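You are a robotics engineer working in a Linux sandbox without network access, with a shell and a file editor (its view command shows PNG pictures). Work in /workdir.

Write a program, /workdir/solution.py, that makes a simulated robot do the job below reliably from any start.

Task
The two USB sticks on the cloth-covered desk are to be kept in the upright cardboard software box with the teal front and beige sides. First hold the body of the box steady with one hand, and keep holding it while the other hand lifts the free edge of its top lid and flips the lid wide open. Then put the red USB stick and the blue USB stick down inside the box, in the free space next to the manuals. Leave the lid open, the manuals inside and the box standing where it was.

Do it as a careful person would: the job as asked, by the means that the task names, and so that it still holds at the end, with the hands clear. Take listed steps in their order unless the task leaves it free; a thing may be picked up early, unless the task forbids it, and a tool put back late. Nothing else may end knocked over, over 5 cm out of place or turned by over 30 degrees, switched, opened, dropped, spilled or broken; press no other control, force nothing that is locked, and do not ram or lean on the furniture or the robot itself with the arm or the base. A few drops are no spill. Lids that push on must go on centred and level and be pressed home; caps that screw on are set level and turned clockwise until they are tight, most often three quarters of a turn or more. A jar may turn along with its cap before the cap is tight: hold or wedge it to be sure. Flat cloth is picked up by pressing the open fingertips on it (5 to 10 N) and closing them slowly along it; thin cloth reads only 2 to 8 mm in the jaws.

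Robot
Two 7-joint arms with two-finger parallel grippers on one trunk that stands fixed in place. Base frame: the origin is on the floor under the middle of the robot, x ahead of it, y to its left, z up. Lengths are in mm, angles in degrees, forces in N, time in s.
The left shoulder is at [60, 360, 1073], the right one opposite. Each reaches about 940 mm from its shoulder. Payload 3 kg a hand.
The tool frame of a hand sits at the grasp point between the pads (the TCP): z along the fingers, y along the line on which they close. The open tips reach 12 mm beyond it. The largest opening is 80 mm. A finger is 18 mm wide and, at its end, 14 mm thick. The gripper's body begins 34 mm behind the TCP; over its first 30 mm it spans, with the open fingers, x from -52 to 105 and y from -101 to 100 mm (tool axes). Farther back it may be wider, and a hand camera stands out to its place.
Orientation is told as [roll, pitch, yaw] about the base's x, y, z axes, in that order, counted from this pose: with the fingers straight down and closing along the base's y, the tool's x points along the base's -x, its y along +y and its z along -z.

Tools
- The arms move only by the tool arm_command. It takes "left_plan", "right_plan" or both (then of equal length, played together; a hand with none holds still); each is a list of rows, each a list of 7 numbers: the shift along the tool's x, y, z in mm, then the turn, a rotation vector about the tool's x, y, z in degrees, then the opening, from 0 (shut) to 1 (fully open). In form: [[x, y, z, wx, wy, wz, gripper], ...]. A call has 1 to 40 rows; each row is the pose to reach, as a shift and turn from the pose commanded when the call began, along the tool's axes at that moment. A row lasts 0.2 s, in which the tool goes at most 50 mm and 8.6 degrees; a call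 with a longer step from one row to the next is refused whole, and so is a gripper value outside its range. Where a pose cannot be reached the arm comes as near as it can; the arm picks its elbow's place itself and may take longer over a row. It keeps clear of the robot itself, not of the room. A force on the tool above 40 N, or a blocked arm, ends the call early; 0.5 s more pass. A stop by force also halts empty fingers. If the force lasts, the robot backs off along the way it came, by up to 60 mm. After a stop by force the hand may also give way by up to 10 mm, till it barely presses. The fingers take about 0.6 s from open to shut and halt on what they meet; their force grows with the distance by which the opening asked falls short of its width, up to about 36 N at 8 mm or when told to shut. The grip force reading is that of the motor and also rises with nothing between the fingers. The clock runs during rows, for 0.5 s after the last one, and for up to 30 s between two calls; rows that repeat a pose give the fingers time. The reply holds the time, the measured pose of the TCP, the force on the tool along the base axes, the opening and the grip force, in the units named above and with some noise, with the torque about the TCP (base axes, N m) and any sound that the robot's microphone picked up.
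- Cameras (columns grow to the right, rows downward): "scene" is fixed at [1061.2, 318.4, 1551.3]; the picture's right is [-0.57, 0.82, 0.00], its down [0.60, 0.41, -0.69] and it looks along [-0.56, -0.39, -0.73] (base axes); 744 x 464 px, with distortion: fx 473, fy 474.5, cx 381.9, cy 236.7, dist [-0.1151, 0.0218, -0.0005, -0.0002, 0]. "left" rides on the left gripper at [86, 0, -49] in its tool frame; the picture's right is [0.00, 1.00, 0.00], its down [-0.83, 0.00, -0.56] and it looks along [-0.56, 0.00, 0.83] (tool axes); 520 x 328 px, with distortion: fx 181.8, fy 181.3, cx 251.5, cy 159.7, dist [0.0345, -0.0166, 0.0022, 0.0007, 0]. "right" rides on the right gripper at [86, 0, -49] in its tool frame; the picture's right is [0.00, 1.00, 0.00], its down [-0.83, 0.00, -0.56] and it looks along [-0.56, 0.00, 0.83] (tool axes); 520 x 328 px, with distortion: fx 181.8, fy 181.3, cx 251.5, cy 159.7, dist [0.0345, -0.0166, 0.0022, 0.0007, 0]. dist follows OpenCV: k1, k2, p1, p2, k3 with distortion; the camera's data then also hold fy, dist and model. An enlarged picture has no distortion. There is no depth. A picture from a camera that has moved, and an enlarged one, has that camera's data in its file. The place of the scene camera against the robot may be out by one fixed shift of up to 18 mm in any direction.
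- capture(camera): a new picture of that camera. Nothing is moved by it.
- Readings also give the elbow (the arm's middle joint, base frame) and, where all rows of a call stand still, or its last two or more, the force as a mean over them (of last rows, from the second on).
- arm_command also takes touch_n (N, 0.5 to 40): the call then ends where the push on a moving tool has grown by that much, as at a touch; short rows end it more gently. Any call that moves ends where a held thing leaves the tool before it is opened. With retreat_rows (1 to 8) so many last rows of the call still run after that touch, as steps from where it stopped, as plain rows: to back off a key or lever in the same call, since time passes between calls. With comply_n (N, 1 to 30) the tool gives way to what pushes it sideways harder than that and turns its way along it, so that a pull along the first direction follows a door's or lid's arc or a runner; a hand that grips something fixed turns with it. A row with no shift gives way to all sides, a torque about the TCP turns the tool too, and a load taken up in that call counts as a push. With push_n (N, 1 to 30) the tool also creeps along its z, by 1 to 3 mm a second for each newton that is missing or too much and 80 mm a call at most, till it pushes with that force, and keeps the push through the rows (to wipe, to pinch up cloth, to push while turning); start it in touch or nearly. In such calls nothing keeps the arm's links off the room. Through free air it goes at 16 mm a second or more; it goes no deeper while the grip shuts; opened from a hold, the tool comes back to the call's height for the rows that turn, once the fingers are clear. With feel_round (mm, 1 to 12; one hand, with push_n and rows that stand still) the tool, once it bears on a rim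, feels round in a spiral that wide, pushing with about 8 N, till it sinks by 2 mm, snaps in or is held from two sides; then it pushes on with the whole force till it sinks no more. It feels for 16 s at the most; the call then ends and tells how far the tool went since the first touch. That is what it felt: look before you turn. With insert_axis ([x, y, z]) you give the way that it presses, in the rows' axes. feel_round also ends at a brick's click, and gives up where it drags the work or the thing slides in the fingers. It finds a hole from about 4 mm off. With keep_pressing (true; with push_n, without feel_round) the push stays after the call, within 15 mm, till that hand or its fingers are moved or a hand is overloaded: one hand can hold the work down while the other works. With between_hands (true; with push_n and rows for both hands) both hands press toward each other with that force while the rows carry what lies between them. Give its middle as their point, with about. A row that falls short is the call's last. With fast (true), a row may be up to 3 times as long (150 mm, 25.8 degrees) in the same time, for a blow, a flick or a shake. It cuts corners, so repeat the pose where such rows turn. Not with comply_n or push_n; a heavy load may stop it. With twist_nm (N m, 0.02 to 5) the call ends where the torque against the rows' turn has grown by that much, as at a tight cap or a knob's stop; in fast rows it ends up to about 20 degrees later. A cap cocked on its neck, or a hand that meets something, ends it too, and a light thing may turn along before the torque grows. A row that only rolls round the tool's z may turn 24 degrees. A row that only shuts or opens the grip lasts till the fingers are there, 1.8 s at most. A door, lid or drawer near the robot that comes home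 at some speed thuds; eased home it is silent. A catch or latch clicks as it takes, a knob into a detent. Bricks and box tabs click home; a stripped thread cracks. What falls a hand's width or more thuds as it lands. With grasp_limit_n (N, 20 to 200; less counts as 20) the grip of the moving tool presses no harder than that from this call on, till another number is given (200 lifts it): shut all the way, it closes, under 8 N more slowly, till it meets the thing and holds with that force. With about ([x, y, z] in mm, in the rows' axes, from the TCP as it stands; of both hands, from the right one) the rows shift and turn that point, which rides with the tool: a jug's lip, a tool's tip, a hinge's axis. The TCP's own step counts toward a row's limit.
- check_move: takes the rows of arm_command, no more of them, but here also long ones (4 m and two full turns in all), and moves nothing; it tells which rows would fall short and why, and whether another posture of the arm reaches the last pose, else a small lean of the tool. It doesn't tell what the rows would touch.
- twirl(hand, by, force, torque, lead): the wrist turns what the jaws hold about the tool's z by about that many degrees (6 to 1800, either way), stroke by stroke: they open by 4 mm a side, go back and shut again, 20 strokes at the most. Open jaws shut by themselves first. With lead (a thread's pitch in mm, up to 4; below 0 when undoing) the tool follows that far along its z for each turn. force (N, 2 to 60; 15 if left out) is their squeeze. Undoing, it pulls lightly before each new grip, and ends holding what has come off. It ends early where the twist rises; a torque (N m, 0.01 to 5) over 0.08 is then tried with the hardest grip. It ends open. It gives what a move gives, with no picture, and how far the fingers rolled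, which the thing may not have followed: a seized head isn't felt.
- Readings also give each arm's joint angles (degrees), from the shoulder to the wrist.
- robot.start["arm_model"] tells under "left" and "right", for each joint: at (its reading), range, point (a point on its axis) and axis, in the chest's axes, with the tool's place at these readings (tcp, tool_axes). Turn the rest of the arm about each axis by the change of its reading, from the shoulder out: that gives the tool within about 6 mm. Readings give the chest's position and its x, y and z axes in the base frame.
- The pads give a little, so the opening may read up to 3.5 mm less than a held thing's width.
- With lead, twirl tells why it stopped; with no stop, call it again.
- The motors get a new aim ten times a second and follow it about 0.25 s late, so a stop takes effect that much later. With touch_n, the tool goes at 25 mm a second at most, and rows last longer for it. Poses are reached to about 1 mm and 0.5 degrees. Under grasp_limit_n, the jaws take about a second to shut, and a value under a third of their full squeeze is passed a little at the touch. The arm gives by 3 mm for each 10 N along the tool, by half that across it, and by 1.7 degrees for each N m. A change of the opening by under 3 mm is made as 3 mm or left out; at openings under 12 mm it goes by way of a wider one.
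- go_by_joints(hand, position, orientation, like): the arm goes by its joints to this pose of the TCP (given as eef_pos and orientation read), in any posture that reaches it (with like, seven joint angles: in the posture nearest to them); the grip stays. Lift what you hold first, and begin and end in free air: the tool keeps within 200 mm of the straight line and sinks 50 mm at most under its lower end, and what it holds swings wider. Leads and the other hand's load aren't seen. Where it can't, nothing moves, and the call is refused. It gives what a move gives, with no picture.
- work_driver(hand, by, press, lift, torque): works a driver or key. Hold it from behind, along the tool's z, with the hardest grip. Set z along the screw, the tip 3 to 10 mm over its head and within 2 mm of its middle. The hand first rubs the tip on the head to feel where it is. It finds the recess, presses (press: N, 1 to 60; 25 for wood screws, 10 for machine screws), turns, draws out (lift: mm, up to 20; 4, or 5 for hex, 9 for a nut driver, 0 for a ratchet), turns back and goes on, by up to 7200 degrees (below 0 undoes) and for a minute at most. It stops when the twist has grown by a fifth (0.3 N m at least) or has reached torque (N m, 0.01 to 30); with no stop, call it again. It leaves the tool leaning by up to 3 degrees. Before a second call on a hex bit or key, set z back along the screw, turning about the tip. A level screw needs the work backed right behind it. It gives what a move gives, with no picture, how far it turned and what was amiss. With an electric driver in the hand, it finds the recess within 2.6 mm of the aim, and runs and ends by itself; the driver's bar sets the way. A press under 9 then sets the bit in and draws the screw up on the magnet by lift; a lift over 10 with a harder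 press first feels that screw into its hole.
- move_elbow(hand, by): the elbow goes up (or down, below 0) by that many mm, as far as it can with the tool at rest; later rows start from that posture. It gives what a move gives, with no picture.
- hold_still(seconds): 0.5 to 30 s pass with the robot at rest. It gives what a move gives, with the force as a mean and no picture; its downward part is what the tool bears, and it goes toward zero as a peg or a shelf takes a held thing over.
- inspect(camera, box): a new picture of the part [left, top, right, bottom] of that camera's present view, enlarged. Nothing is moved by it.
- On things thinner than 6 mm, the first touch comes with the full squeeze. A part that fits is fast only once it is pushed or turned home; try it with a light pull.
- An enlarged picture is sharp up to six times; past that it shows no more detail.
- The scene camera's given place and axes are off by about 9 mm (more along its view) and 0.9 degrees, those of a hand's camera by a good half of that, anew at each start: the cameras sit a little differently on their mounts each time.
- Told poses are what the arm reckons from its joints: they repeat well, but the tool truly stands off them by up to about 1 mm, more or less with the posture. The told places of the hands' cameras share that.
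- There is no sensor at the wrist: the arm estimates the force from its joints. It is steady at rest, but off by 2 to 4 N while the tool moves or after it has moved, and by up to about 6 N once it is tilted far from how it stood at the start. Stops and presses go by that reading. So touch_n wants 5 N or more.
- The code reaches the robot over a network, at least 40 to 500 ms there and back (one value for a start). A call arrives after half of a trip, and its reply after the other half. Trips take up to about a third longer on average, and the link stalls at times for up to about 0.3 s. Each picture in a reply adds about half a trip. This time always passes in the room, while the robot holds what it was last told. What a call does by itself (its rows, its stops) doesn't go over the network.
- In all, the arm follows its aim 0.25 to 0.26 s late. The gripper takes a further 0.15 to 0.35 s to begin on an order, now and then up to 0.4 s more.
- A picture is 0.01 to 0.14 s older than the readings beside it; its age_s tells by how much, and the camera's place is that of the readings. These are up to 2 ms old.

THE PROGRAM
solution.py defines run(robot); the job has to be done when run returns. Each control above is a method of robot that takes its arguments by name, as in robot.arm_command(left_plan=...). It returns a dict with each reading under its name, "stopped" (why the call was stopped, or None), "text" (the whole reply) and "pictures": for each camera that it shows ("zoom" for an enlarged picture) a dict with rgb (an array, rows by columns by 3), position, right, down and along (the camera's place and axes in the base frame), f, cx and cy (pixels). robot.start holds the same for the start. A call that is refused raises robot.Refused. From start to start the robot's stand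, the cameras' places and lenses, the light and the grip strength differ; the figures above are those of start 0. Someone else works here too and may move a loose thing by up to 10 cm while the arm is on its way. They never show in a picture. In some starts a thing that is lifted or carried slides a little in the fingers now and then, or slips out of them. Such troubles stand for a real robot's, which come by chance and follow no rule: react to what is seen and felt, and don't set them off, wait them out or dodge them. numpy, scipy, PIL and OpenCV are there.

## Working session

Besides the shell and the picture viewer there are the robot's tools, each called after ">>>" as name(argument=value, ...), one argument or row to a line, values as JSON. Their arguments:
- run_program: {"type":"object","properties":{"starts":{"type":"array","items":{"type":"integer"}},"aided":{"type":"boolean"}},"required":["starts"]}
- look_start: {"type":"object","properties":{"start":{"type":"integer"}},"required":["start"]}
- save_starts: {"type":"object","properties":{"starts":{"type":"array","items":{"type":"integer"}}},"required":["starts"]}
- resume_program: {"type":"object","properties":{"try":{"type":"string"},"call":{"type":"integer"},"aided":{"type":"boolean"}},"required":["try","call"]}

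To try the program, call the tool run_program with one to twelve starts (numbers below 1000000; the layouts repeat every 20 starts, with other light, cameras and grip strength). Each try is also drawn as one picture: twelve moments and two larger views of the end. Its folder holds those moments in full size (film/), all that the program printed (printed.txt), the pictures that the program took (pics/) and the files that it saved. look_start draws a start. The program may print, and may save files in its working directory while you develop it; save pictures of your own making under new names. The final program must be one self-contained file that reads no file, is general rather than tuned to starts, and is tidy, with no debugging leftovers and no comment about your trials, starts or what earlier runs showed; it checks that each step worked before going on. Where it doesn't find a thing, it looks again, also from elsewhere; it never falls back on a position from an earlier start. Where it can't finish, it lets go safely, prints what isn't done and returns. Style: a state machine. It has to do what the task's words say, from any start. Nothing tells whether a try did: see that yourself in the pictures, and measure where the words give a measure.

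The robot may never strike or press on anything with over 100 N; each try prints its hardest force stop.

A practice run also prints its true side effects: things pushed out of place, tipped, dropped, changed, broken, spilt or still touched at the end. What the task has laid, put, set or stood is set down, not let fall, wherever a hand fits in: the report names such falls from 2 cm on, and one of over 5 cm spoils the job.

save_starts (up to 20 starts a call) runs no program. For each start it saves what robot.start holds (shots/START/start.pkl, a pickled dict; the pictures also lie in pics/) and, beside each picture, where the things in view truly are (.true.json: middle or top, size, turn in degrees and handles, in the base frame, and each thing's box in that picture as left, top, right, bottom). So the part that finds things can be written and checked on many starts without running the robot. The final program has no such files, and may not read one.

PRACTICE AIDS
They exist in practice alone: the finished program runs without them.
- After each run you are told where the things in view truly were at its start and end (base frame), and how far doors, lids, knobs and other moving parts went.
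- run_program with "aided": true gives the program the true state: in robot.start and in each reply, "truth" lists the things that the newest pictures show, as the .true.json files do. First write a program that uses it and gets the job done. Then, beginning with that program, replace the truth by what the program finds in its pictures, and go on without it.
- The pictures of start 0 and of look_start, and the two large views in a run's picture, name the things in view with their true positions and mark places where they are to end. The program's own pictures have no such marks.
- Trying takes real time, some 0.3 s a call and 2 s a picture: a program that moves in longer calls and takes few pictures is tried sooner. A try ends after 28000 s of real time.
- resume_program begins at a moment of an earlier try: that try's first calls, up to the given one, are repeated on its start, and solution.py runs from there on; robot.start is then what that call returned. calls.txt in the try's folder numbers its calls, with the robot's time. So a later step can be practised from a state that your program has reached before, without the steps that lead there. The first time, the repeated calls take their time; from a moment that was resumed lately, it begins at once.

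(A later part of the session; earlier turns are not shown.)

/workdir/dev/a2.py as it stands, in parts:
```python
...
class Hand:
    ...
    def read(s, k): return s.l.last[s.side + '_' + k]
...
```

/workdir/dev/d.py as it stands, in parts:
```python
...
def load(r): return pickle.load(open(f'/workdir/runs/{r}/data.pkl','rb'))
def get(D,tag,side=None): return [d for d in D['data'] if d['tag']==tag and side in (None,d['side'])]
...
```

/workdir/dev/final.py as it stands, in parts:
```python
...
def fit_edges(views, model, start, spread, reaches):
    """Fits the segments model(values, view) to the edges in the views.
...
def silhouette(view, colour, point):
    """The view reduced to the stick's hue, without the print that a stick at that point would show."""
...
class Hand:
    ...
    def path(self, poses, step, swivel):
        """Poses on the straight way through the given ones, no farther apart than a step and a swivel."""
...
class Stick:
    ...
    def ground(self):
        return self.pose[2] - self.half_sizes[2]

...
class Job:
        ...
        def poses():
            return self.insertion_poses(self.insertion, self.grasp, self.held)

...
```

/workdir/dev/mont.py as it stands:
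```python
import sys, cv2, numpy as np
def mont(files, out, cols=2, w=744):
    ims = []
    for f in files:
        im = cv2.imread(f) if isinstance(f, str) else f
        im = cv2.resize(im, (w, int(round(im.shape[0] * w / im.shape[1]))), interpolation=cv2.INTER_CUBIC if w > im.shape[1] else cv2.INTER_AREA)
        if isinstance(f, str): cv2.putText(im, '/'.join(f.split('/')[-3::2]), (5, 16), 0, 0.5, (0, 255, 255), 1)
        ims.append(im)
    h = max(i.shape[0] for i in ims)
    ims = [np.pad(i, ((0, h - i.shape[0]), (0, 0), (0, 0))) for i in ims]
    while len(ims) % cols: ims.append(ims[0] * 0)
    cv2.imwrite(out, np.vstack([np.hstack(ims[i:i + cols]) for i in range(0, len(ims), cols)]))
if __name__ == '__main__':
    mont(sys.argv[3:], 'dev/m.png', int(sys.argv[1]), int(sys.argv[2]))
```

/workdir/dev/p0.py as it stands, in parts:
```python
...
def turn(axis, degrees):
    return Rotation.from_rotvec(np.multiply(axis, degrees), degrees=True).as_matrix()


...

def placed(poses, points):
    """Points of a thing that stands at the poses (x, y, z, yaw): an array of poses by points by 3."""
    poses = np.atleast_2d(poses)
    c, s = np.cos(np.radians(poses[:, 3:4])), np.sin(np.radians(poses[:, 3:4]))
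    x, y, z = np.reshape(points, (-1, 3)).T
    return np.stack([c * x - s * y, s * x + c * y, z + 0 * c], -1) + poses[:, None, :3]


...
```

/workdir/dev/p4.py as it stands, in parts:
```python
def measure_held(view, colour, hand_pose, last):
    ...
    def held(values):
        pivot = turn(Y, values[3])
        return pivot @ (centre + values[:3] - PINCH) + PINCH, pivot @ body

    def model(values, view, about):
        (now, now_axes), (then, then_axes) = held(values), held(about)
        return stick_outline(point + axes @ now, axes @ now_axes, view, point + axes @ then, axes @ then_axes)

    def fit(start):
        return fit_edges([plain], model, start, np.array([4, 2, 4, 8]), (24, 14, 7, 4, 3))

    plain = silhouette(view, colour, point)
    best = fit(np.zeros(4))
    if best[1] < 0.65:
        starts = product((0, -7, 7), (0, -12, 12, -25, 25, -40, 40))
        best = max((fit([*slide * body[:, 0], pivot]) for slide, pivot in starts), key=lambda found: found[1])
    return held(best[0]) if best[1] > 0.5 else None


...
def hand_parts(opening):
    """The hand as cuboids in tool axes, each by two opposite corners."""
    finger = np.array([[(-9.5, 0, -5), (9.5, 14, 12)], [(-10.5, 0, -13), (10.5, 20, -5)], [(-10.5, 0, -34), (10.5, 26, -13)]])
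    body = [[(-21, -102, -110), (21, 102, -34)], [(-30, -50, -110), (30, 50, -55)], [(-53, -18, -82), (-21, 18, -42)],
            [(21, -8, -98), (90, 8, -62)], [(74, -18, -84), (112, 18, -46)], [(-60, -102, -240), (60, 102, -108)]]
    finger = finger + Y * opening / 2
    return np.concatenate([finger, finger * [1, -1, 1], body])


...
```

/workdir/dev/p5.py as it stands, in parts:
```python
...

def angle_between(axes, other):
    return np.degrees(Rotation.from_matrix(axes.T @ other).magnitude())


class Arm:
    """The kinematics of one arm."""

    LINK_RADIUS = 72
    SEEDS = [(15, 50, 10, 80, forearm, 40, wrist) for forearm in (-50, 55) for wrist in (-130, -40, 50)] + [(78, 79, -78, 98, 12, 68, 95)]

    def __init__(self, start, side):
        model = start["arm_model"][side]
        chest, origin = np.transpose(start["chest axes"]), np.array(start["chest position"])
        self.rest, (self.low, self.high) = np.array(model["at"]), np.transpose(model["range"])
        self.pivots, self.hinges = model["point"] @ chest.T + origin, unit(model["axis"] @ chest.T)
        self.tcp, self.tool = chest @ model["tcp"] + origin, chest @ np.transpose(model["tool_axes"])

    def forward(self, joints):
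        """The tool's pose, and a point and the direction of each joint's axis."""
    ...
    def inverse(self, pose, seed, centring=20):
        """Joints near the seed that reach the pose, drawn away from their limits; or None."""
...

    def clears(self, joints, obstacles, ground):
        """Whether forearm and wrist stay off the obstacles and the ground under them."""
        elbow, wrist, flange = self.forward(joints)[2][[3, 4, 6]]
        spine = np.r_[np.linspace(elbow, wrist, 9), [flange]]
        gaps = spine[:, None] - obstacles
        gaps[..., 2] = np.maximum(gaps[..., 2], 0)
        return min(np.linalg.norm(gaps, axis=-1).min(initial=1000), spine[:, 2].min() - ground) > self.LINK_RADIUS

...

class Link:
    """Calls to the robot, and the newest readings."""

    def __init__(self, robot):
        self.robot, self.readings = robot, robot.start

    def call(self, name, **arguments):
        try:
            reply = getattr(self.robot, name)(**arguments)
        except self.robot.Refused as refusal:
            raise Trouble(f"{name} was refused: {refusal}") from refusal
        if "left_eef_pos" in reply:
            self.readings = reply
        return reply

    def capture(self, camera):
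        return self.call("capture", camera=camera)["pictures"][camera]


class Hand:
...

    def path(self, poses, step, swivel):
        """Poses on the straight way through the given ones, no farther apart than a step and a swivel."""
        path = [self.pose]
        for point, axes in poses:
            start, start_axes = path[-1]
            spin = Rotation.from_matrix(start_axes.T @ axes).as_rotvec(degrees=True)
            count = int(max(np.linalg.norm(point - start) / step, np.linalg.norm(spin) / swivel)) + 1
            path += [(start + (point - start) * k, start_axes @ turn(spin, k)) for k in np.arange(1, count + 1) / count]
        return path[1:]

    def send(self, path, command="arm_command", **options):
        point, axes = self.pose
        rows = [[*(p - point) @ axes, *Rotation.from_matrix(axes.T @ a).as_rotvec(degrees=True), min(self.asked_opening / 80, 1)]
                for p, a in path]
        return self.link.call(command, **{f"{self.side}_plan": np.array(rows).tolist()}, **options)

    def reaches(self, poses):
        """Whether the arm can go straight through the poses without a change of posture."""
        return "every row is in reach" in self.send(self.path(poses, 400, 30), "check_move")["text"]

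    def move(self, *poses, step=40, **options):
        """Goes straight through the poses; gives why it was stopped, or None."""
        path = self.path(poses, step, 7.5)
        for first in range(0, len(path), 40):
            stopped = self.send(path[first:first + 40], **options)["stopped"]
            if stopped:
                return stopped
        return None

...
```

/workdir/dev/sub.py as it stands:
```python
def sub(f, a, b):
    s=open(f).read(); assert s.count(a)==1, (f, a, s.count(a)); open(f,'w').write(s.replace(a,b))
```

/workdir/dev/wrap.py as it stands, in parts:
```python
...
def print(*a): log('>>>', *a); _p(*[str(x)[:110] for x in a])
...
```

```bash
cd /workdir; cat dev/p7.py
```

```text
# ---------------------------------------------------------------- the job

TRIES = 8                                # of each state, for each stick
WIDE_OPEN = 135
SIDEWAYS = leaning(90)
PARKED = {"left": np.array([520.0, 560.0, 1200.0]), "right": np.array([520.0, -560.0, 1200.0])}
UPRIGHT_POSTURE = {"left": (15, 10, 5, 95, 0, 80, -150), "right": (5, 18, 6, 92, -2, 70, -168)}
HOLDING_POSTURE = (72, 66, -27, 69, -95, 53, -39)

# Places in the box's axes.
HOLD = np.array([20 - HALF_LENGTH, 0, -75])
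BEFORE_HOLD = HOLD + [-80, 0, 20]
ASIDE = np.array([-150, 200, 60])
OVERHEAD = np.array([-5, -18, 170])
HINGE = np.array([-5, -HALF_WIDTH, 0])
SEARCH_PLACES = [(x, y, 0) for y in (320, 60, 580, -200) for x in (30, -110, 170)]
ALONG_GAP = {"red": 25, "blue": -25}


class Job:
    """The state machine. Each state does one step, checks it and gives the next state, or raises Trouble."""

    def __init__(self, robot):
        self.link = Link(robot)
        self.left, self.right = Hand(self.link, "left"), Hand(self.link, "right")
        self.box, self.lid = None, 0.0
        self.pattern, self.gap, self.floor = None, None, None
        self.at_box = False              # the left hand is at the box, or on its way there
        self.waiting, self.stowed = ["red", "blue"], []
        self.last_seen, self.failed_grasps = {}, []
        self.stick, self.obstacles = None, np.empty((0, 3))
        self.carrier, self.grasp, self.held, self.insertion = self.left, None, None, None
        self.heard_fall = False

    @property
    def colour(self):
        return self.waiting[0] if self.waiting else None

    @property
    def carrying(self):
        return self.grasp is not None and self.carrier.asked_opening == 0 and self.carrier.opening > 6

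    def run(self):
        after_trouble = {self.hold_box: self.find_box, self.pick: self.find_stick, self.carry: self.regain,
                         self.insert: self.regain}
        state, tries = self.calibrate, Counter()
        while state:
            tries[state, self.colour] += 1
            try:
                state = state() if tries[state, self.colour] <= TRIES else self.give_up(state)
            except Trouble as trouble:
                print(f"{state.__name__}: {trouble}")
                state = after_trouble.get(state, state)
        undone = ["open the lid"] if self.lid < WIDE_OPEN else []
        undone += [f"put the {colour} stick in the box" for colour in ALONG_GAP if colour not in self.stowed]
        print("Not done: " + ", ".join(undone) if undone else "Done: the lid is open and both sticks are in the box.")

    def give_up(self, state):
        print(f"{state.__name__}: given up")
        if state == self.withdraw:
            return None
        if self.gap is None:
            return self.withdraw
        with suppress(Trouble):
            self.put_back()
        return self.withdraw if self.carrying else self.next_stick()

    def next_stick(self):
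        self.waiting.pop(0)
        self.failed_grasps = []
        return self.find_stick if self.waiting else self.withdraw

    # ------------------------------------------------------------ moving about

    def by_box(self, offset, axes=FLIPPED):
        return placed(self.box, offset)[0, 0], turn(Z, self.box[3]) @ axes

    def safe_level(self, start, end):
        """How high a hand must be to swing from one point to another."""
        near_box = np.linalg.norm(np.linspace(start, end, 20)[:, :2] - self.box[:2], axis=1).min() < 205
        return self.box[2] + (160 if near_box else 60)

    def route(self, hand, poses, ground):
        """The poses, led by a safe one above the first, and a posture there that reaches them all; or None."""
        poses = [at_level(poses[0], max(self.safe_level(hand.point, poses[0][0]), poses[0][0][2])), *poses]
        obstacles = np.r_[self.obstacles, box_points(self.box, self.lid, self.gap)]
        joints = hand.arm.posture(poses, [hand.joints, *Arm.SEEDS], obstacles, ground)
        return None if joints is None else (poses, joints)

    def travel(self, hand, route):
        """Goes to the beginning of a route: straight if the arm's posture allows, else drawn in and by the joints."""
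        require(route, f"the {hand.side} hand cannot reach its aim")
        poses, joints = route
        self.park(self.right if hand is self.left else self.left)
        hand.rise_to(self.safe_level(hand.point, poses[0][0]))
        if hand.reaches(poses):
            hand.go(poses[0])
        else:
            if hand.point[0] > poses[0][0][0] + 30:
                hand.move((np.r_[poses[0][0][0], hand.point[1:]], hand.axes))
            hand.swing(poses[0], joints)

    def park(self, hand):
        pose = PARKED[hand.side], FLIPPED
        if np.linalg.norm(hand.point - pose[0]) > 10:
            if self.box is not None:
                hand.rise_to(self.safe_level(hand.point, pose[0]))
            hand.swing(pose, hand.arm.inverse(pose, UPRIGHT_POSTURE[hand.side]))

    def leave_box(self):
        if self.at_box:
            self.left.grip(80)
            back = turn(Z, self.box[3]) @ X * (local(self.box, self.left.point)[0] - BEFORE_HOLD[0])
            self.left.go((self.left.point - back, self.left.axes), self.by_box(ASIDE, SIDEWAYS))
            self.at_box = False

    def view_from_above(self, shift=(0, 0, 0), span=340):
        self.right.rise_to(self.box[2] + 60)
        self.right.go(self.by_box(OVERHEAD + shift))
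        return self.right.look(self.by_box([0, -20, 0])[0], span)

    def locate_box(self):
        """Measures the box from above with the right hand's camera, from elsewhere if need be; gives the view."""
        for shift, span in (((0, 0, 0), 340), ((30, 0, 50), 560), ((10, 40, 30), 560)):
            view = self.view_from_above(shift, span)
            box = measure_box(view, self.box, self.pattern)
            if box is not None:
                self.box = box
                return view
        raise Trouble("the box is not seen from above")

    # ------------------------------------------------------------ states: the box

    def calibrate(self):
        for hand in (self.left, self.right):
            if not hand.calibrate(self.link.robot.start["pictures"][hand.side]):
                hand.grip(80)
                hand.calibrate(self.link.capture(hand.side))
        return self.find_box

    def find_box(self):
        self.leave_box()
        views = [View(self.link.capture("scene")), self.left.look(), self.right.look()]
        for place in (None, (560, -120, 1220), (560, -400, 1220), (700, -300, 1220), (500, -250, 1150)):
            self.park(self.right)
            if place:
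                self.right.go((np.array(place), leaning(20)))
                views = [views[0], *views[-2:], self.right.look()]
            rough, score = search_box(views)
            if score > 2.2:
                self.right.go((rough[:3] + [15, -18, 200], FLIPPED))
                box = measure_box(self.right.look(rough[:3], 420), rough, height_known=False)
                if box is not None:
                    self.box = box
                    return self.hold_box
        raise Trouble("the box is not found")

    def hold_box(self):
        aside = self.by_box(ASIDE, SIDEWAYS)
        self.park(self.right)
        self.left.swing(aside, self.left.arm.inverse(aside, HOLDING_POSTURE))
        self.at_box = True
        self.left.go(self.by_box(BEFORE_HOLD, SIDEWAYS), step=30)
        for short in (45, 0):
            self.locate_box()
            self.left.go(self.by_box(HOLD - short * X, SIDEWAYS), step=10, touch_n=8)
        self.locate_box()
        require(np.linalg.norm(local(self.box, self.left.point) - HOLD) < 7, "the box has moved")
        self.left.grip(0, grasp_limit_n=20)
        require(self.holding_box(), "the fingers did not close on the box")
        return self.open_lid

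    def holding_box(self):
        return abs(self.left.opening - 2 * HALF_WIDTH) < 5

    def open_lid(self):
        """One pad pushes against the lid's free edge, rolls it up by friction and then sweeps it over."""
        view = self.locate_box() if self.lid < 10 else self.view_from_above()
        angle = lid_angle(view, self.box)
        require(angle is not None, "the lid is not made out")
        self.lid = angle
        if angle >= WIDE_OPEN:
            self.pattern = top_pattern(view, self.box)[0]
            return self.let_go
        require(self.holding_box(), "the box is no longer held")
        axes = turn(X, 5) @ FLIPPED

        def pad_at(angle, radius, out=0.0, depth=4):
            return self.by_box(HINGE + turn(X, angle) @ Y * radius + out * Y - axes @ [0, -40, depth], axes)

        start = pad_at(max(angle, 0), 2 * HALF_WIDTH, out=7 if angle < 40 else 15)
        self.right.go(raised(start, 30))
        self.right.go(start, step=5, touch_n=8)
        if angle < 40:
            require(self.right.move(pad_at(max(angle, 0), 2 * HALF_WIDTH, out=-6), step=1, touch_n=5), "the lid's edge is not felt")
            radius = np.linalg.norm((local(self.box, self.right.point) + axes @ [0, -40, 4] - HINGE)[1:])
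            self.lid = 40
            self.right.go(*[pad_at(a, radius) for a in np.linspace(max(angle, 0), 40, 11)[1:]], step=2)
        self.right.go(*[pad_at(a, 48, depth=12) for a in np.linspace(max(angle, 50), 162, 15)], step=8)
        return self.open_lid

    def let_go(self):
        self.leave_box()
        view = self.locate_box()
        gap = find_gap(view, self.box)
        require(gap is not None, "no free space is seen beside the manuals")
        self.pattern, self.gap = top_pattern(view, self.box)[0], gap
        self.floor = self.look_into_gap()
        return self.find_stick

    def look_into_gap(self):
        return gap_floor(self.right.look(self.by_box([0, self.gap, -BOX_HEIGHT])[0], 260), self.box, self.gap)

    # ------------------------------------------------------------ states: the sticks

    def scan(self, target):
        """Three views from above the target; gives the hand that took them, its poses and the views."""
        hand = self.left if local(self.box, target)[1] > -60 else self.right
        outward = unit((target - hand.arm.pivots[0]) * [1, 1, 0])
        axes, aside = leaning(25, np.degrees(np.arctan2(outward[1], outward[0]))), np.cross(Z, outward)
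        for back in range(55, 260, 40):
            middle = np.r_[target[:2], self.box[2] + 60] - back * outward
            poses = [(middle + shift, axes) for shift in (50 * aside, -50 * outward, -50 * aside)]
            route = self.route(hand, poses, self.box[2] - BOX_HEIGHT)
            if route:
                break
        self.travel(hand, route)
        views = []
        for pose in poses:
            hand.go(pose)
            views.append(hand.look())
        return hand, poses, views

    def recognise(self, hand, views, colour):
        """The stick of that colour in the views, confirmed by a closer look; or None."""
        heights = self.box[2] + np.arange(-BOX_HEIGHT - 130, 15, 6)
        tested = []
        for score, guess, _ in search_stick(views, colour, heights):
            if score > 0.3 and len(tested) < 3 and all(np.linalg.norm(guess[:2] - place) > 20 for place in tested):
                tested.append(guess[:2])
                stick = fit_stick([hand.look(guess[:3], 150)], colour, guess)
                if stick:
                    return stick
        return None

    def find_stick(self):
        """Looks where the stick was last seen, then all over the desk; notes what stands round it."""
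        self.obstacles = np.empty((0, 3))
        places = [self.last_seen[self.colour]] if self.colour in self.last_seen else []
        places += list(placed(self.box, SEARCH_PLACES)[0])
        for _ in range(len(places) + 4):
            if not places:
                break
            hand, poses, views = self.scan(places[0])
            sticks = {colour: self.recognise(hand, views, colour) for colour in self.waiting}
            self.last_seen.update({colour: stick.pose[:3] for colour, stick in sticks.items() if stick})
            stick = sticks.pop(self.colour)
            if not stick:
                places.pop(0)
            elif np.linalg.norm((stick.pose[:3] - places[0])[:2]) > 40:
                places.insert(0, stick.pose[:3])
            else:
                close = [hand.look(stick.pose[:3], 150)]
                hand.go(poses[0])
                self.stick = fit_stick(close + [hand.look(stick.pose[:3], 150)], self.colour, stick.pose)
                require(self.stick, f"the {self.colour} stick did not stay where it was")
                points = raised_points(views, int(hand.camera.project([11, 0, 13])[1]), self.stick.ground)
                others = [other.top_points() for other in sticks.values() if other]
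                self.obstacles = np.vstack([points[~self.stick.covers(points)], *others])
                return self.pick
        print(f"The {self.colour} stick is not found.")
        return self.next_stick()

    def plan_grasp(self):
        stick = self.stick
        obstacles = np.r_[self.obstacles, box_points(self.box, self.lid, self.gap)]
        obstacles = obstacles[np.linalg.norm(obstacles[:, :2] - stick.pose[:2], axis=1) < 260]
        unreachable = set()
        for grasp, margin in grasps(stick, "left" if local(self.box, stick.pose[:3])[1] > -40 else "right", self.failed_grasps):
            hand, pose = getattr(self, grasp.side), grasp.pose(stick)
            if grasp not in unreachable and headroom(obstacles, pose, grasp.opening(stick), margin) > 0:
                route = self.route(hand, [pose], stick.ground)
                if route and self.plan_insertion(hand, grasp, grasp.held(stick)):
                    return grasp, route
                unreachable.add(grasp)
        raise Trouble(f"no grasp reaches the {self.colour} stick")

    def pick(self):
        grasp, route = self.plan_grasp()
        hand = self.carrier = getattr(self, grasp.side)
        self.travel(hand, route)
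        self.grasp, hand.asked_opening = grasp, grasp.opening(self.stick)
        self.failed_grasps.append(grasp)
        planned = self.stick.pose
        for height in (70, 25):
            hand.go(raised(grasp.pose(self.stick), height), touch_n=10)
            view = hand.look(self.stick.pose[:3], 130)
            pose, share = measure_stick([view], self.colour, self.stick.pose, self.stick.on_edge, spread=(5, 5, 2, 10))
            if share < 0.7 or np.linalg.norm(pose[:2] - planned[:2]) > 7 or abs(pose[3] - planned[3]) > 10:
                self.failed_grasps = []
                raise Trouble(f"the {self.colour} stick is no longer where it was")
            self.stick = Stick(pose, self.stick.on_edge)
        pose = grasp.pose(self.stick)
        hand.go(raised(pose, 12), step=5, touch_n=8)
        touched = hand.move(raised(pose, -8), step=1, touch_n=6)
        require(touched and hand.point[2] < pose[0][2] + 6, "the fingertips did not come down beside the stick")
        hand.grip(0, grasp_limit_n=200)
        if abs(hand.opening - grasp.width(self.stick)) > 3.5:
            hand.grip(grasp.opening(self.stick))
            raise Trouble("the fingers did not close on the stick")
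        self.failed_grasps.pop()
        self.held = grasp.held(self.stick)
        return self.carry

    def look_at_held(self):
        """Measures how the stick sits in the fingers; tells whether it was made out."""
        hand = self.carrier
        require(self.carrying, "the stick has slipped out")
        held = measure_held(hand.look(hand.point + hand.axes @ self.held[0], 130), self.colour, hand.pose, self.held)
        self.held = held or self.held
        return held is not None

    def insertion_poses(self, insertion, grasp, held):
        """Far from the box, near it, where the stick meets the rim, and where it is let go."""
        entry = insertion.pose(self.box, self.gap, held)
        depth = insertion_depth(box_points(self.box, self.lid, self.gap), entry, self.openings(grasp))
        back = -unit(entry[1][:, 2] * [1, 1, 0])
        far, near = (at_level((entry[0] + back * distance, entry[1]), max(self.box[2] + 60, entry[0][2] + 35)) for distance in (235, 140))
        return far, near, entry, raised(entry, -depth)

    def openings(self, grasp):
        return grasp.width(self.stick), grasp.opening(self.stick)

    def plan_insertion(self, hand, grasp, held):
        obstacles = box_points(self.box, self.lid, self.gap)
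        for insertion in insertions(self.box, self.gap, held, obstacles, self.openings(grasp), ALONG_GAP[self.colour])[:6]:
            route = self.route(hand, self.insertion_poses(insertion, grasp, held), self.box[2] - BOX_HEIGHT)
            if route:
                return insertion, route
        return None

    def carry(self):
        self.carrier.rise_to(self.box[2] + 60)
        plan = self.look_at_held() and self.plan_insertion(self.carrier, self.grasp, self.held)
        if not plan:
            print(f"The {self.colour} stick sits badly in the fingers.")
            self.failed_grasps.append(self.grasp)
            return self.put_back
        self.insertion, route = plan
        self.travel(self.carrier, route)
        return self.insert

    def insert(self):
        hand = self.carrier

        def poses():
            return self.insertion_poses(self.insertion, self.grasp, self.held)

        hand.go(poses()[1], step=30)
        if hand is self.left:
            self.locate_box()
            self.park(self.right)
        hand.go(poses()[1], at_level(poses()[2], poses()[1][0][2]), step=25)
        require(self.look_at_held(), "the stick is not made out between the fingers")
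        _, _, entry, inside = poses()
        require(inside[0][2] < entry[0][2] + 4, "the stick has turned in the fingers")
        hand.go(raised(entry, 30), raised(entry, 18), step=5, touch_n=8)
        stopped = hand.move(inside, step=2, touch_n=6)
        require(hand.point[2] < (entry[0][2] - 12 if stopped else inside[0][2] + 3), "the stick does not go into the gap")
        self.heard_fall = "thud" in hand.grip(self.grasp.opening(self.stick)).get("heard", "")
        return self.check_stick

    def regain(self):
        """After trouble with a stick in hand: tries again if it is still there, else looks for it."""
        self.carrier.rise_to(self.box[2] + 60)
        if self.carrying:
            return self.carry
        self.heard_fall = False
        self.last_seen[self.colour] = self.carrier.point
        return self.check_stick if np.linalg.norm(self.carrier.point[:2] - self.box[:2]) < 120 else self.find_stick

    def put_back(self):
        if self.carrying:
            hand, pose = self.carrier, self.grasp.pose(self.stick)
            self.travel(hand, self.route(hand, [pose], self.stick.ground))
            if not hand.move(raised(pose, 45), touch_n=8):
                hand.move(raised(pose, -5), step=1.5, touch_n=6)
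            hand.grip(self.grasp.opening(self.stick))
        return self.find_stick

    def check_stick(self):
        hand = self.carrier
        hand.rise_to(self.box[2] + 65)
        hand.go(self.insertion_poses(self.insertion, self.grasp, self.held)[0])
        if hand is self.right:
            self.park(hand)
        view = self.locate_box()
        on_top = [found for found in search_stick([view], self.colour, self.box[2] + np.arange(-4, 9, 4)) if found[0] > 0.4]
        floor, before = self.look_into_gap(), self.floor
        self.floor = floor
        print("CHECK", self.heard_fall, floor_change(before, floor), [f[0] for f in on_top])
        if not on_top and (self.heard_fall or floor_change(before, floor) > 3):
            self.stowed.append(self.colour)
            return self.next_stick()
        print(f"The {self.colour} stick is not in the gap.")
        self.last_seen[self.colour] = self.box[:3]
        return self.find_stick

    def withdraw(self):
        if self.box is not None:
            self.right.rise_to(self.box[2] + 120)
            self.leave_box()
            self.left.rise_to(self.box[2] + 60)
        self.park(self.right)
        return None


def run(robot):
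    Job(robot).run()
```

```bash
cd /workdir; cat dev/p2.py; cat dev/wrap.py; cat dev/lg.sh; cat dev/t16.py; cat dev/x2.py; cat dev/sub.py; ls dev runs
```

```text
# ---------------------------------------------------------------- the box
# Its own axes: the origin in the middle of its top, x along it toward the lid's teal stripe, y out of the teal front.

HALF_LENGTH, HALF_WIDTH, BOX_HEIGHT = 69.5, 29.0, 137.0
STRIPE = 47.5                            # where the lid's teal stripe begins


def cuboid_edges(low, high, eye):
    """The edges of a cuboid that an eye, given in the cuboid's axes, can see."""
    bounds = np.array([low, high], float)
    facing = np.array([eye < bounds[0], eye > bounds[1]])
    edges = []
    for (a, b, c), i, j in product(((0, 1, 2), (1, 2, 0), (2, 0, 1)), (0, 1), (0, 1)):
        if facing[i, b] or facing[j, c]:
            edge = bounds.copy()
            edge[:, b], edge[:, c] = bounds[i, b], bounds[j, c]
            edges.append(edge)
    return np.array(edges)


def local(pose, points):
    return (np.asarray(points) - pose[:3]) @ turn(Z, pose[3])


def box_patches():
    """Patches of the shut box and just beside it: points, outward normal, colour and weight."""
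    length, width, upper = np.linspace(-62, 62, 7), np.linspace(-23, 23, 3), np.linspace(-80, -8, 4)
    beside = np.r_[grid([-79, 79], [HALF_WIDTH], upper), grid(length, [19], [0]), grid(length, [HALF_WIDTH], [-147])]
    round_stripe = np.r_[grid([60], [-37], [0]), grid([78], width, [0])]
    return [(grid(length, [HALF_WIDTH], upper), Y, "teal", 2.0), (beside, Y, "teal", -1.0),
            (grid([55, 64], width, [0]), Z, "teal", 1.0), (round_stripe, Z, "teal", -0.5),
            (grid(np.linspace(-62, 42, 6), width, [0]), Z, "beige", 1.0),
            (grid(length, [HALF_WIDTH + 8], [0]), Z, "beige", -0.3),
            (grid([-HALF_LENGTH], width, np.linspace(-125, -10, 5)), -X, "beige", 0.7)]


def box_likeness(views):
    """A score of how much the views look like the shut box at given poses."""
    maps = [{c: cv2.GaussianBlur(v.match(c), (0, 0), 1.2) for c in ("teal", "beige")} for v in views]
    patches = box_patches()

    def score(poses):
        total = np.zeros(len(poses))
        for points, normal, colour, weight in patches:
            world = placed(poses, points)
            outward = placed(poses, normal)[:, 0] - poses[:, :3]
            for view, colours in zip(views, maps):
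                facing = ramp(np.sum(unit(view.eye - world.mean(1)) * outward, 1), 0.05, 0.35)
                pixels = view.project(world)
                seen = sample(colours[colour], pixels) - (0.3 * view.shows(pixels) if weight > 0 else 0)
                total += weight * facing * seen.mean(1)
        return total

    return score


def search_box(views):
    """The likeliest pose of the shut box, sought along the rays through teal patches; and its score."""
    score = box_likeness(views)
    guesses = []
    for view in views:
        for blob in blobs(cv2.blur(view.match("teal"), (3, 3)) > 0.5, 25)[:8]:
            centres = view.eye + np.arange(120, 1300, 20)[:, None] * view.ray(blob.mean(0))
            for yaw, patch in product(range(-45, 46, 15), ([0, HALF_WIDTH, -45], [60, 0, 0])):
                tops = centres - turn(Z, yaw) @ patch
                guesses += [[*top, yaw] for top in tops if 350 < top[0] < 950 and 750 < top[2] < 1100]
    if not guesses:
        return None, 0.0
    guesses = np.array(guesses)
    starts = guesses[np.argsort(-score(guesses))[:4]]
    return max((climb(score, start, [15, 15, 15, 8], count=200) for start in starts), key=lambda found: found[1])


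def shut_box_edges(pose, view, about):
    edges = cuboid_edges([-HALF_LENGTH, -HALF_WIDTH, -BOX_HEIGHT], [HALF_LENGTH, HALF_WIDTH, 0], local(about, view.eye))
    stripe = outline((STRIPE, -HALF_WIDTH, 0), (STRIPE, HALF_WIDTH, 0))
    return placed(pose, np.r_[edges, stripe]).reshape(-1, 2, 3)


def open_box_edges(pose, *_):
    """The inner side of the rim, which stands out most from above."""
    corners = np.array([(-1, -1, 0), (1, -1, 0), (1, 1, 0), (-1, 1, 0), (-1, -1, 0)]) * [HALF_LENGTH - 1.2, HALF_WIDTH - 1.2, 0]
    return placed(pose, outline(*corners)).reshape(-1, 2, 3)


def top_pattern(view, poses):
    """Light and dark over the top and the lid of the open box at each pose, as a unit vector."""
    points = grid(np.linspace(-76, 76, 20), np.linspace(-60, 32, 24), [0])
    seen = sample(cv2.GaussianBlur(view.log.mean(-1), (0, 0), 2), view.project(placed(poses, points)))
    return unit(seen - seen.mean(1, keepdims=True))


def measure_box(view, last, pattern=None, height_known=True):
    """The pose of the box in one close view, near its last pose or wherever it has been moved; or None.

    The box is taken to be shut unless the pattern of its open top is given.
    """
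    edges = shut_box_edges if pattern is None else open_box_edges
    score = box_likeness([view]) if pattern is None else lambda poses: top_pattern(view, poses) @ pattern

    def fit(guess):
        pose, share = fit_edges([view], edges, guess, np.array([5, 5, 1 if height_known else 8, 3]), (9, 6, 4, 2.5, 2))
        if pattern is not None:
            share *= ramp(score(pose)[0], 0.5, 0.85)
        return pose, share * (not height_known or abs(pose[2] - last[2]) < 6)

    best = fit(last)
    if best[1] < 0.75:
        guesses = last + grid(*[np.arange(-120, 121, 10)] * 2, [0], [-20, -10, 0, 10, 20])
        rough, _ = climb(score, guesses[score(guesses).argmax()], [8, 8, 1 if height_known else 10, 4])
        farther = (1, 0.98, 1.02) if height_known else np.arange(0.85, 1.16, 0.05)
        fits = [fit(np.r_[view.eye + (rough[:3] - view.eye) * far, rough[3]]) for far in farther]
        best = max([best] + fits, key=lambda found: found[1])
    return best[0] if best[1] >= 0.6 else None


def lid_corners(angle):
    edge = 2 * HALF_WIDTH * np.array([np.cos(np.radians(angle)), np.sin(np.radians(angle))]) - [HALF_WIDTH, 0]
    return np.array([(-HALF_LENGTH, -HALF_WIDTH, 0), (-HALF_LENGTH, *edge), (HALF_LENGTH, *edge), (HALF_LENGTH, -HALF_WIDTH, 0)])


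def lid_angle(view, pose):
    """How far the lid stands open, seen from above; None if its outline is not found."""
    def model(values, *_):
        return placed(pose + [values[1], values[2], 0, 0], outline(*lid_corners(values[0]))).reshape(-1, 2, 3)

    def covered(angle):
        a, b, c, d = placed(pose, lid_corners(angle))[0]
        across = grid(np.linspace(0.1, 0.8, 8), np.linspace(0.1, 0.9, 6))
        return sample(beige, view.project(a + across[:, :1] * (d - a) + across[:, 1:] * (b - a))).mean()

    beige = view.match("beige")
    fits = [fit_edges([view], model, [angle, 0, 0], np.array([10, 0.5, 0.5]), (8, 4, 2)) for angle in range(0, 171, 10)]
    values, share = max(fits, key=lambda found: found[1] * covered(found[0][0]))
    return values[0] if share > 0.5 else None


def find_gap(view, pose):
    """The middle of the dark gap beside the manuals, across the box; None if there is none to take a stick."""
    across, along = np.arange(-HALF_WIDTH + 1, HALF_WIDTH - 0.9, 0.5), np.linspace(-50, 50, 21)
    pixels = view.project(placed(pose, grid(along, across, [-4]))[0])
    profile = np.median(sample(view.soft.mean(-1), pixels).reshape(len(along), -1), 0)
    runs, count = ndimage.label(profile < 0.55 * np.percentile(profile, 80))
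    widest = max((across[runs == i + 1] for i in range(count)), key=len, default=across[:1])
    return widest.mean() if 15 < np.ptp(widest) < 40 else None


def gap_floor(view, pose, gap):
    """The floor of the gap as a picture, one pixel to the millimetre."""
    along, across = np.arange(-58, 59), gap + np.arange(-6, 7)
    pixels = view.project(placed(pose, grid(along, across, [20 - BOX_HEIGHT]))[0])
    return sample(cv2.GaussianBlur(view.rgb, (0, 0), 1.5), pixels).reshape(len(along), len(across), 3)


def floor_change(before, after):
    """How much lighter, in any colour, some stick-sized part of the gap's floor has become."""
    light = np.median(after + 2) / np.median(before + 2)
    return ndimage.uniform_filter(after - light * ndimage.maximum_filter(before, (7, 7, 1)), (8, 5, 1)).max()


def box_points(pose, angle, gap):
    """Points all over the rim of the open box, the manuals and the lid."""
    length = np.linspace(-HALF_LENGTH, HALF_LENGTH, 29)
    rim = np.r_[grid(length, [-HALF_WIDTH, HALF_WIDTH], [0]), grid(length[[0, -1]], np.linspace(-HALF_WIDTH, HALF_WIDTH, 13), [0])]
    manuals = grid(length, np.linspace(2 * gap + HALF_WIDTH, HALF_WIDTH, 8), [-6])
    lid = np.concatenate([np.linspace(*lid_corners(angle)[:2] * [0, 1, 1], 13) + x * X for x in length])
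    return placed(pose, np.r_[rim, manuals, lid])[0]




# ---- development wrapper
import pickle, time as _t, sys as _s
np.set_printoptions(precision=1, suppress=True, linewidth=250)
_LOG = open('log.txt', 'w'); _DATA = []; _p = print; _JOB = [None]; _KNOWN = {}
def log(*a): _p(*a, file=_LOG, flush=True)
def print(*a): log('>>>', *a); _p(*[str(x)[:110] for x in a])
def _state():
    f = _s._getframe(); names = []
    while f:
        if isinstance(f.f_locals.get('self'), Job): names.append(f.f_code.co_name)
        f = f.f_back
    return '.'.join(names[-2::-1])
_call = Link.call
def _logged(self, name, **a):
    j = _JOB[0]; st = _state()
    rep = _call(self, name, **a); r = self.readings
    if name in ('capture', 'inspect'):
        pic = list(rep['pictures'].values())[0]
        _DATA.append(dict(tag=st, colour=j.colour, side=a['camera'], cam=pic, truth=rep.get('truth'), box=j.box, stick=None if j.stick is None else j.stick.pose, read={k: v for k, v in r.items() if k not in ('pictures', 'truth', 'arm_model', 'text')}))
        log(f'  [{len(_DATA) - 1}] {st} {name} {a["camera"]}')
        for t in rep.get('truth') or []:
            if t['name'] in ('usb stick', 'software box'):
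                key = (t['name'], *[round(v / 4) for v in t['centre']])
                if not any(k[0] == t['name'] and np.abs(np.subtract(v, t['centre'])).max() < 3 for k, v in _KNOWN.items()):
                    _KNOWN[key] = t['centre']; log('        TRUE', t['name'], t['centre'], t['yaw'], t['tilt'])
    elif name == 'check_move':
        log('       CHECK_MOVE', rep['text'][:200])
    else:
        s = a.get('hand') or ('left' if 'left_plan' in a else 'right')
        log(f't={r["time_s"]:.1f} {st} {name[:2]} {s[0]}', np.array(r[s + '_eef_pos']), np.round(r[s + '_orientation']).astype(int), 'F', np.round(r[s + '_contact_force']).astype(int), 'o', r[s + '_opening'], 'e', np.round(r[s + '_elbow']).astype(int), 'STOP ' + rep['stopped'][:90] if rep['stopped'] else '', rep.get('heard', ''))
    return rep
Link.call = _logged
def _spy(name, show):
    f = globals()[name]
    def g(*a, **k):
        t = _t.process_time(); out = f(*a, **k); log('      ', name, show(out), '%.1fs' % (_t.process_time() - t)); return out
    globals()[name] = g
for _n in ('search_box', 'measure_box', 'lid_angle', 'find_gap', 'measure_stick', 'floor_change'): _spy(_n, lambda o: str(o).replace('array', '').replace('np.float', 'f'))
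_spy('search_stick', lambda o: [(round(float(s), 2), p.round().astype(int).tolist(), e) for s, p, e in o[:6:2]])
_spy('measure_held', lambda o: o and (o[0], np.degrees(np.arctan2(o[1][2, 0], o[1][0, 0])).round(1)))
_spy('raised_points', len)
_pg = Job.plan_grasp
def plan_grasp(self):
    _DATA.append(dict(tag='obstacles', points=self.obstacles, stick=self.stick.pose, on_edge=self.stick.on_edge, box=self.box))
    t = _t.process_time(); out = _pg(self); log('       PLAN', out[0], out[1][1], '%.1fs' % (_t.process_time() - t)); return out
Job.plan_grasp = plan_grasp
def run(robot):
    _JOB[0] = j = Job(robot)
    try: j.run()
    finally:
        pickle.dump(dict(start=robot.start, data=_DATA, mount={h.side: h.camera.eye for h in (j.left, j.right)}), open('data.pkl', 'wb'))
        _p('t', j.link.readings['time_s'])
#!/bin/bash
grep -v "^  \[" /workdir/runs/$1/log.txt | sed -E 's/\.(go|move|send|grip|look|confirm)//g; s/ +/ /g' | cut -c1-${2:-175}
from d import *
import time
exec(open('/workdir/dev/final.py').read())
class Fake:
    class Refused(Exception): pass
def job(i=0,box=(700,-239,937,0)):
    r=Fake(); r.start=pickle.load(open(f'/workdir/shots/{i}/start.pkl','rb')); j=Job(r)
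    j.box=np.array(box,float); j.lid=163; j.gap=-17.7; j.link.readings=dict(r.start)
    j.link.readings.update({'left_eef_pos':[box[0]+60,box[1]+280,997],'left_joint angles':[12.4,43,21.5,79.3,-38.3,42.6,-129.6],'right_eef_pos':[520,-560,1200],'right_joint angles':[43.6,-22.4,-56.7,111.0,-18.7,82.3,-188.4]})
    b=j.box[:3]
    books=grid(np.arange(-87,108,6.5),np.arange(-96.5,135,6.6),[-137])+b
    m=grid(np.arange(-55,56,5),np.arange(-30,31,5)); h=1-(m[:,0]/58)**2-(m[:,1]/32)**2; mouse=np.c_[m,-187+36*np.sqrt(np.maximum(h,0))][h>.1]+b+[-23,294,0]
    keys=grid(np.arange(-20,150,8),np.arange(479,700,8),[-167])+b
    j.obstacles=np.vstack([books,mouse,keys]); return j
if __name__=='__main__':
  for box in ((700,-239,937,0),(650,-289,937,0)):
    j=job(0,box)
    for off in ((159,239,-182,0),(-81,419,-182,0)):
        j.stick=Stick(j.box+off,False); t=time.time(); g,(above,q)=j.plan_grasp(); print(g,above[0],q,'%.1f'%(time.time()-t))
        j.link.readings['left_joint angles']=q
        ins,(a2,q2)=j.plan_insertion(j.left,g,g.held(j.stick)); print('  ',ins,a2[0],q2,[p[0]-j.box[:3] for p in j.insertion_poses(ins,g,g.held(j.stick))])
        for x in np.linspace(0,1,7): p,A,_,_=j.left.arm.forward(q+x*(q2-q)); print('        ',p-j.box[:3],round(headroom(box_points(j.box,163,-17.7),(p,A),19,30)),end='')
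        print()
def run(robot):
    np.set_printoptions(precision=1, suppress=True, linewidth=250)
    link = Link(robot); h = Hand(link, 'left')
    def truth():
        rep = link.call('capture', camera='scene')
        t = max([t for t in rep['truth'] if t['name'] == 'usb stick'], key=lambda t: t['centre'][0])
        return np.r_[t['centre'], t['yaw'] + 90], t['tilt']
    s, _ = truth()
    first = True
    for tilt, roll, cy, op, inset, move, n in ((55, 0, -44, 80, -6, (30, 0), 0), (55, 0, -44, 80, -20, (-30, 0), 0), (55, 0, -44, 80, -6, (0, -30), 2), (55, 10, -54, 80, -6, (0, 30), 2), (55, 10, -54, 80, -6, (30, 0), 2), (55, 10, -54, 80, -20, (-30, 0), 2), (50, 0, 0, 0, -6, (30, 0), 0), (50, 0, 0, 0, -20, (-30, 0), 2), (55, 0, -34, 80, -6, (20, 0), 0), (55, 0, -34, 80, -6, (-20, 0), 2), (55, 0, -60, 80, -6, (20, 0), 2)):
        A = turn(X, roll) @ leaning(tilt); c = A @ [-9, cy, 12]; h.asked_opening = op
        if roll: tips = grid([-9, 9], [-54, -40, 40, 54], [12]) @ A.T; c = tips[tips[:, 2].argmin()]
        for k in range(2):
            p = placed(s, [inset, 0, 5])[0, 0] - c
            if first:
                pose = (p + 230 * Z - 60 * X, A); h.swing(pose, h.arm.inverse(pose, (20, 60, -10, 60, -30, 40, -115))); first = False
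            h.move((p + 14 * Z, A), step=20, touch_n=10)
            s2, _ = truth()
            if np.abs(s2 - s).max() < 3: break
            print('moved', s2); s = s2; h.move((h.point + 30 * Z, A))
        st = h.move((p - 8 * Z, A), step=1, touch_n=6)
        if n: h.move((h.point - n * Z, A))
        p1 = h.point; f1 = link.readings['left_contact_force']
        st2 = h.move((p1 + [*move, 0], A), step=3); f2 = link.readings['left_contact_force']; d = h.point - p1
        h.move((h.point + 25 * Z, A), step=8)
        s2, tl = truth()
        print(roll, cy, n, inset, move, 'touch', p1 - p, bool(st), f1, 'drag', d, f2, st2, '->', s2 - s, tl); s = s2
def sub(f, a, b):
    s=open(f).read(); assert s.count(a)==1, (f, a, s.count(a)); open(f,'w').write(s.replace(a,b))
dev:
a1.py
a2.py
a3.py
d.py
dm.py
e1.py
e2.py
e3.py
e4.py
e5.py
e6.py
final.py
k1.py
k2.py
k3.py
k4.py
lg.sh
lib.py
m.png
m0.png
m1.png
m2.png
m3.png
mk.sh
mont.py
ob.py
p0.py
p1.py
p2.py
p3.py
p4.py
p5.py
p6.py
p7.py
pr.sh
sub.py
t1.py
t10.py
t11.py
t12.py
t13.py
t14.py
t15.py
t16.py
t17.py
t18.py
t19.py
t2.py
t20.py
t21.py
t22.py
t23.py
t24.py
t25.py
t26.py
t27.py
t28.py
t29.py
t3.py
t30.py
t4.py
t5.py
t6.py
t7.py
t8.py
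t9.py
wrap.py
x1.py
x2.py
x3.py

runs:
002_start0
003_start0
004_start0
005_start0
006_start0
007_start0
008_start1
008_start3
009_start0
009_start1
009_start2
009_start4
009_start5
009_start6
010_start0
011_start0
011_start1
011_start3
012_start0
013_start0
013_start1
013_start3
014_start0
014_start1
014_start2
014_start4
015_start2
016_start2
017_start2
```

```bash
cd /workdir; grep -h "refused" runs/014_start2/log.txt runs/01[5-7]*/printed.txt | sort | uniq -c | cut -c1-420 | head; cat dev/x3.py | head -40; cat dev/d.py; python - <<'E'
import json
t=json.load(open('/workdir/shots/0/pics/000_scene.true.json')) if __import__('os').path.exists('/workdir/shots/0/pics/000_scene.true.json') else None
for x in (t if isinstance(t,list) else t.get('things',t)): print({k:v for k,v in x.items() if k in('name','centre','size','top')})
E
```

```text
      5 >>> carry: go_by_joints was refused: it found no way there; nothing moved
def run(robot):
    import pickle
    link = Link(robot); L, R = Hand(link, 'left'), Hand(link, 'right'); out = []
    for pl, pr, seeds in ((((780, 200, 900), leaning(55)), ((780, -350, 1040), leaning(60)), ((20, 60, -10, 60, -30, 40, -115), (20, 50, -10, 60, -30, 40, -160))),
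                          (((780, 200, 900), leaning(55, -50)), ((780, -60, 900), leaning(45, 10)), ((20, 60, -10, 60, 50, 40, -115), (20, 50, -10, 60, -30, 40, -160)))):
        for h, (p, A), q in zip((L, R), (pl, pr), seeds):
            pose = np.array(p, float), A
            if h is R and p[1] > -100: pose = pose[0] + 170 * Z, A
            try: h.swing(pose, h.arm.inverse(pose, q))
            except Trouble as e: print(e)
        out.append((link.capture('scene'), L.joints, R.joints))
    pickle.dump((robot.start, out), open('data.pkl', 'wb'))
import sys, pickle, cv2, numpy as np, json, glob
sys.path.insert(0,'/workdir/dev')
from mont import mont
np.set_printoptions(precision=1, suppress=True, linewidth=200)
def load(r): return pickle.load(open(f'/workdir/runs/{r}/data.pkl','rb'))
def get(D,tag,side=None): return [d for d in D['data'] if d['tag']==tag and side in (None,d['side'])]
RUNS=['009_start%d'%i for i in (0,1,2,4,5,6)]
def parts(*names):
    g={}
    for n in names: exec(compile(open(f'/workdir/dev/{n}.py').read(),n,'exec'),g)
    g.pop('__builtins__',None); return g
def draw(view,segs,im=None,s=2,col=(0,255,255)):
    if im is None: im=cv2.resize(view.rgb[:,:,::-1].astype(np.uint8),None,fx=s,fy=s,interpolation=cv2.INTER_CUBIC)
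    for a,b in segs:
        P=view.project(a+np.linspace(0,1,8)[:,None]*(b-a))
        if np.abs(P).max()<3000: cv2.polylines(im,[np.round(((P+.5)*s-.5)*16).astype(np.int32)],False,col,1,cv2.LINE_AA,4)
    return im
def T(truth,name): return [t for t in truth if t['name']==name]
{'name': 'software box', 'centre': [700.0, -239.0, 868.0], 'size': [139.0, 58.0, 137.0]}
{'name': 'software box lid', 'centre': [700.0, -239.0, 937.0]}
{'name': 'usb stick', 'centre': [865.0, 0.0, 755.0], 'size': [19.0, 10.0, 54.0]}
{'name': 'usb stick', 'centre': [625.0, 180.0, 755.0], 'size': [19.0, 10.0, 54.0]}
{'name': 'handbook cover', 'centre': [711.0, -220.0, 799.0]}
{'name': 'handbook', 'centre': [710.0, -220.0, 787.0], 'size': [231.0, 194.0, 25.0]}
{'name': 'left mouse button', 'centre': [710.0, 74.0, 774.0]}
```

```bash
cd /workdir/dev; mkdir -p old4; cp p?.py old4/; python - <<'E'
from sub import sub
# ---- p0: way between poses
sub('p0.py','''def placed(poses, points):''','''def angle_between(axes, other):
    return np.degrees(Rotation.from_matrix(axes.T @ other).magnitude())


def between(poses, step, swivel):
    """Poses on the straight way through the given ones, no farther apart than a step and a swivel."""
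    way = [poses[0]]
    for point, axes in poses[1:]:
        start, start_axes = way[-1]
        spin = Rotation.from_matrix(start_axes.T @ axes).as_rotvec(degrees=True)
        count = int(max(np.linalg.norm(point - start) / step, np.linalg.norm(spin) / swivel)) + 1
        way += [(start + (point - start) * k, start_axes @ turn(spin, k)) for k in np.arange(1, count + 1) / count]
    return way


def placed(poses, points):''')
# ---- p4
sub('p4.py','''    def fit(start):
        return fit_edges([plain], model, start, np.array([4, 2, 4, 8]), (24, 14, 7, 4, 3))

    plain = silhouette(view, colour, point)
    best = fit(np.zeros(4))
    if best[1] < 0.65:
        starts = product((0, -7, 7), (0, -12, 12, -25, 25, -40, 40))
        best = max((fit([*slide * body[:, 0], pivot]) for slide, pivot in starts), key=lambda found: found[1])
    return held(best[0]) if best[1] > 0.5 else None
''','''    def fit(slide, pivot):
        start, spread = [*slide * body[:, 0], pivot], np.array([3, 2, 3, 3 if pivot else 0.1])
        return fit_edges([plain], model, start, spread, (24, 14, 7, 4, 3))

    # The camera sees a small pivot poorly, so one is only accepted where no slide explains the picture.
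    plain = silhouette(view, colour, point)
    best = fit(0, 0)
    for pivots in ([0], [-12, 12, -25, 25, -40, 40]):
        if best[1] < 0.65:
            best = max(best, *(fit(*start) for start in product((0, -7, 7), pivots)), key=lambda found: found[1])
    return held(best[0]) if best[1] > 0.5 else None
''')
sub('p4.py','''[(74, -18, -84), (112, 18, -46)], [(-60, -102, -240), (60, 102, -108)]]''','''[(74, -18, -84), (112, 18, -46)],
            [(-35, -110, -160), (35, 110, -100)], [(-46, -46, -260), (46, 46, -108)]]''')
# ---- p5
s=open('p5.py').read()
a=s.index('def angle_between'); b=s.index('class Arm:')
s=s[:a]+s[b:]
a=s.index('    def clears(self'); b=s.index('class Link:')
s=s[:a]+'''    def within_reach(self, pose):
        point, z = pose[0], pose[1][:, 2]
        flange = point - 207 * z - self.pivots[0]
        return np.hypot(flange @ z, np.linalg.norm(np.cross(flange, z)) - 88) < 716

    def clears(self, joints, obstacles, ground):
        """Whether forearm and wrist, taken as balls, stay off the obstacles and well above the ground."""
        point, axes, pivots, hinges = self.forward(joints)
        wrist, forearm, aside = pivots[5], -self.mirror * hinges[4], -self.mirror * hinges[5]
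        centres, radii = map(np.array, zip(
            (pivots[3], 75), (wrist - 300 * forearm, 62), (wrist - 200 * forearm, 62), (wrist - 100 * forearm + 85 * aside, 40),
            (wrist + 75 * aside, 56), (wrist, 56), (point - 252 * axes[:, 2], 50), (point - 207 * axes[:, 2], 52)))
        gaps = centres[:, None] - obstacles
        gaps[..., 2] = np.maximum(gaps[..., 2], 0)
        return np.all(np.minimum(np.linalg.norm(gaps, axis=-1).min(1, initial=1000), centres[:, 2] - ground - 50) > radii + 8)

    def follow(self, poses, joints, obstacles, ground):
        """The joints once the arm has gone straight through the poses; None if it cannot, or would touch something."""
        for pose in between(poses, 50, 12):
            joints = None if joints is None else self.inverse(pose, joints, centring=0)
            if joints is None or not self.clears(joints, obstacles, ground):
                return None
        return joints

    def posture(self, poses, seeds, obstacles, ground):
        """Joints for the first pose from which the arm can go on through the others; or None."""
        if all(map(self.within_reach, poses)):
            for seed in seeds:
                joints = self.follow(poses[::-1], self.inverse(poses[-1], seed), obstacles, ground)
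                if joints is not None:
                    return joints
        return None


'''+s[b:]
a=s.index('    def path(self'); b=s.index('    def send(self')
s=s[:a]+s[b:]
open('p5.py','w').write(s)
sub('p5.py','''    """The kinematics of one arm."""

    LINK_RADIUS = 72
''','''    """The kinematics and the bulk of one arm."""

''')
sub('p5.py','''np.transpose(model["tool_axes"])
''','''np.transpose(model["tool_axes"])
        self.mirror = 1 if side == "left" else -1
''')
sub('p5.py','''self.send(self.path(poses, 400, 30), "check_move")''','''self.send(between([self.pose, *poses], 400, 30)[1:], "check_move")''')
sub('p5.py','''path = self.path(poses, step, 7.5)''','''path = between([self.pose, *poses], step, 7.5)[1:]''')
E
sed -n 1,20p p5.py; cat t30.py | head -40
```

```text
# ---------------------------------------------------------------- the robot

class Trouble(Exception):
    """A step did not go as planned."""


def require(condition, otherwise):
    if not condition:
        raise Trouble(otherwise)


class Arm:
    """The kinematics and the bulk of one arm."""

    SEEDS = [(15, 50, 10, 80, forearm, 40, wrist) for forearm in (-50, 55) for wrist in (-130, -40, 50)] + [(78, 79, -78, 98, 12, 68, 95)]

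    def __init__(self, start, side):
        model = start["arm_model"][side]
        chest, origin = np.transpose(start["chest axes"]), np.array(start["chest position"])
        self.rest, (self.low, self.high) = np.array(model["at"]), np.transpose(model["range"])
from t16 import *
import re
j=job(); 
def key(a,q,m):
    p,A,P,H=a.forward(q); return np.array([P[3],P[5],P[5]-m*100*H[5]])
for r in ('013_start3','013_start1','011_start3'):
    last={}; n=0
    for line in open(f'../runs/{r}/log.txt'):
        mm=re.match(r't=\S+ (\S+) (..) (.) .* q \[(.*?)\]',line)
        if not mm: continue
        st,kind,s,q=mm.groups(); q=np.array(q.split(),float); a=(j.left if s=='l' else j.right).arm; m=1 if s=='l' else -1
        if kind=='ar' and s in last:
            p0,A0=a.forward(last[s])[:2]; p1,A1=a.forward(q)[:2]
            if np.linalg.norm(p1-p0)>120 and ('pick' in st or 'carry' in st or 'insert' in st) and n<12:
                spin=Rotation.from_matrix(A0.T@A1).as_rotvec(degrees=True); out=[]
                for cen in (0,2):
                    x=last[s]
                    for k in np.linspace(0,1,9)[1:]:
                        if x is not None: x=a.inverse((p0+k*(p1-p0),A0@turn(spin,k)),x,centring=cen)
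                    out.append(None if x is None else np.linalg.norm(key(a,x,m)-key(a,q,m),axis=1).round())
                print(r,st[:14],(p1-p0).round(),round(angle_between(A0,A1)),q,*out); n+=1
        last[s]=q
```

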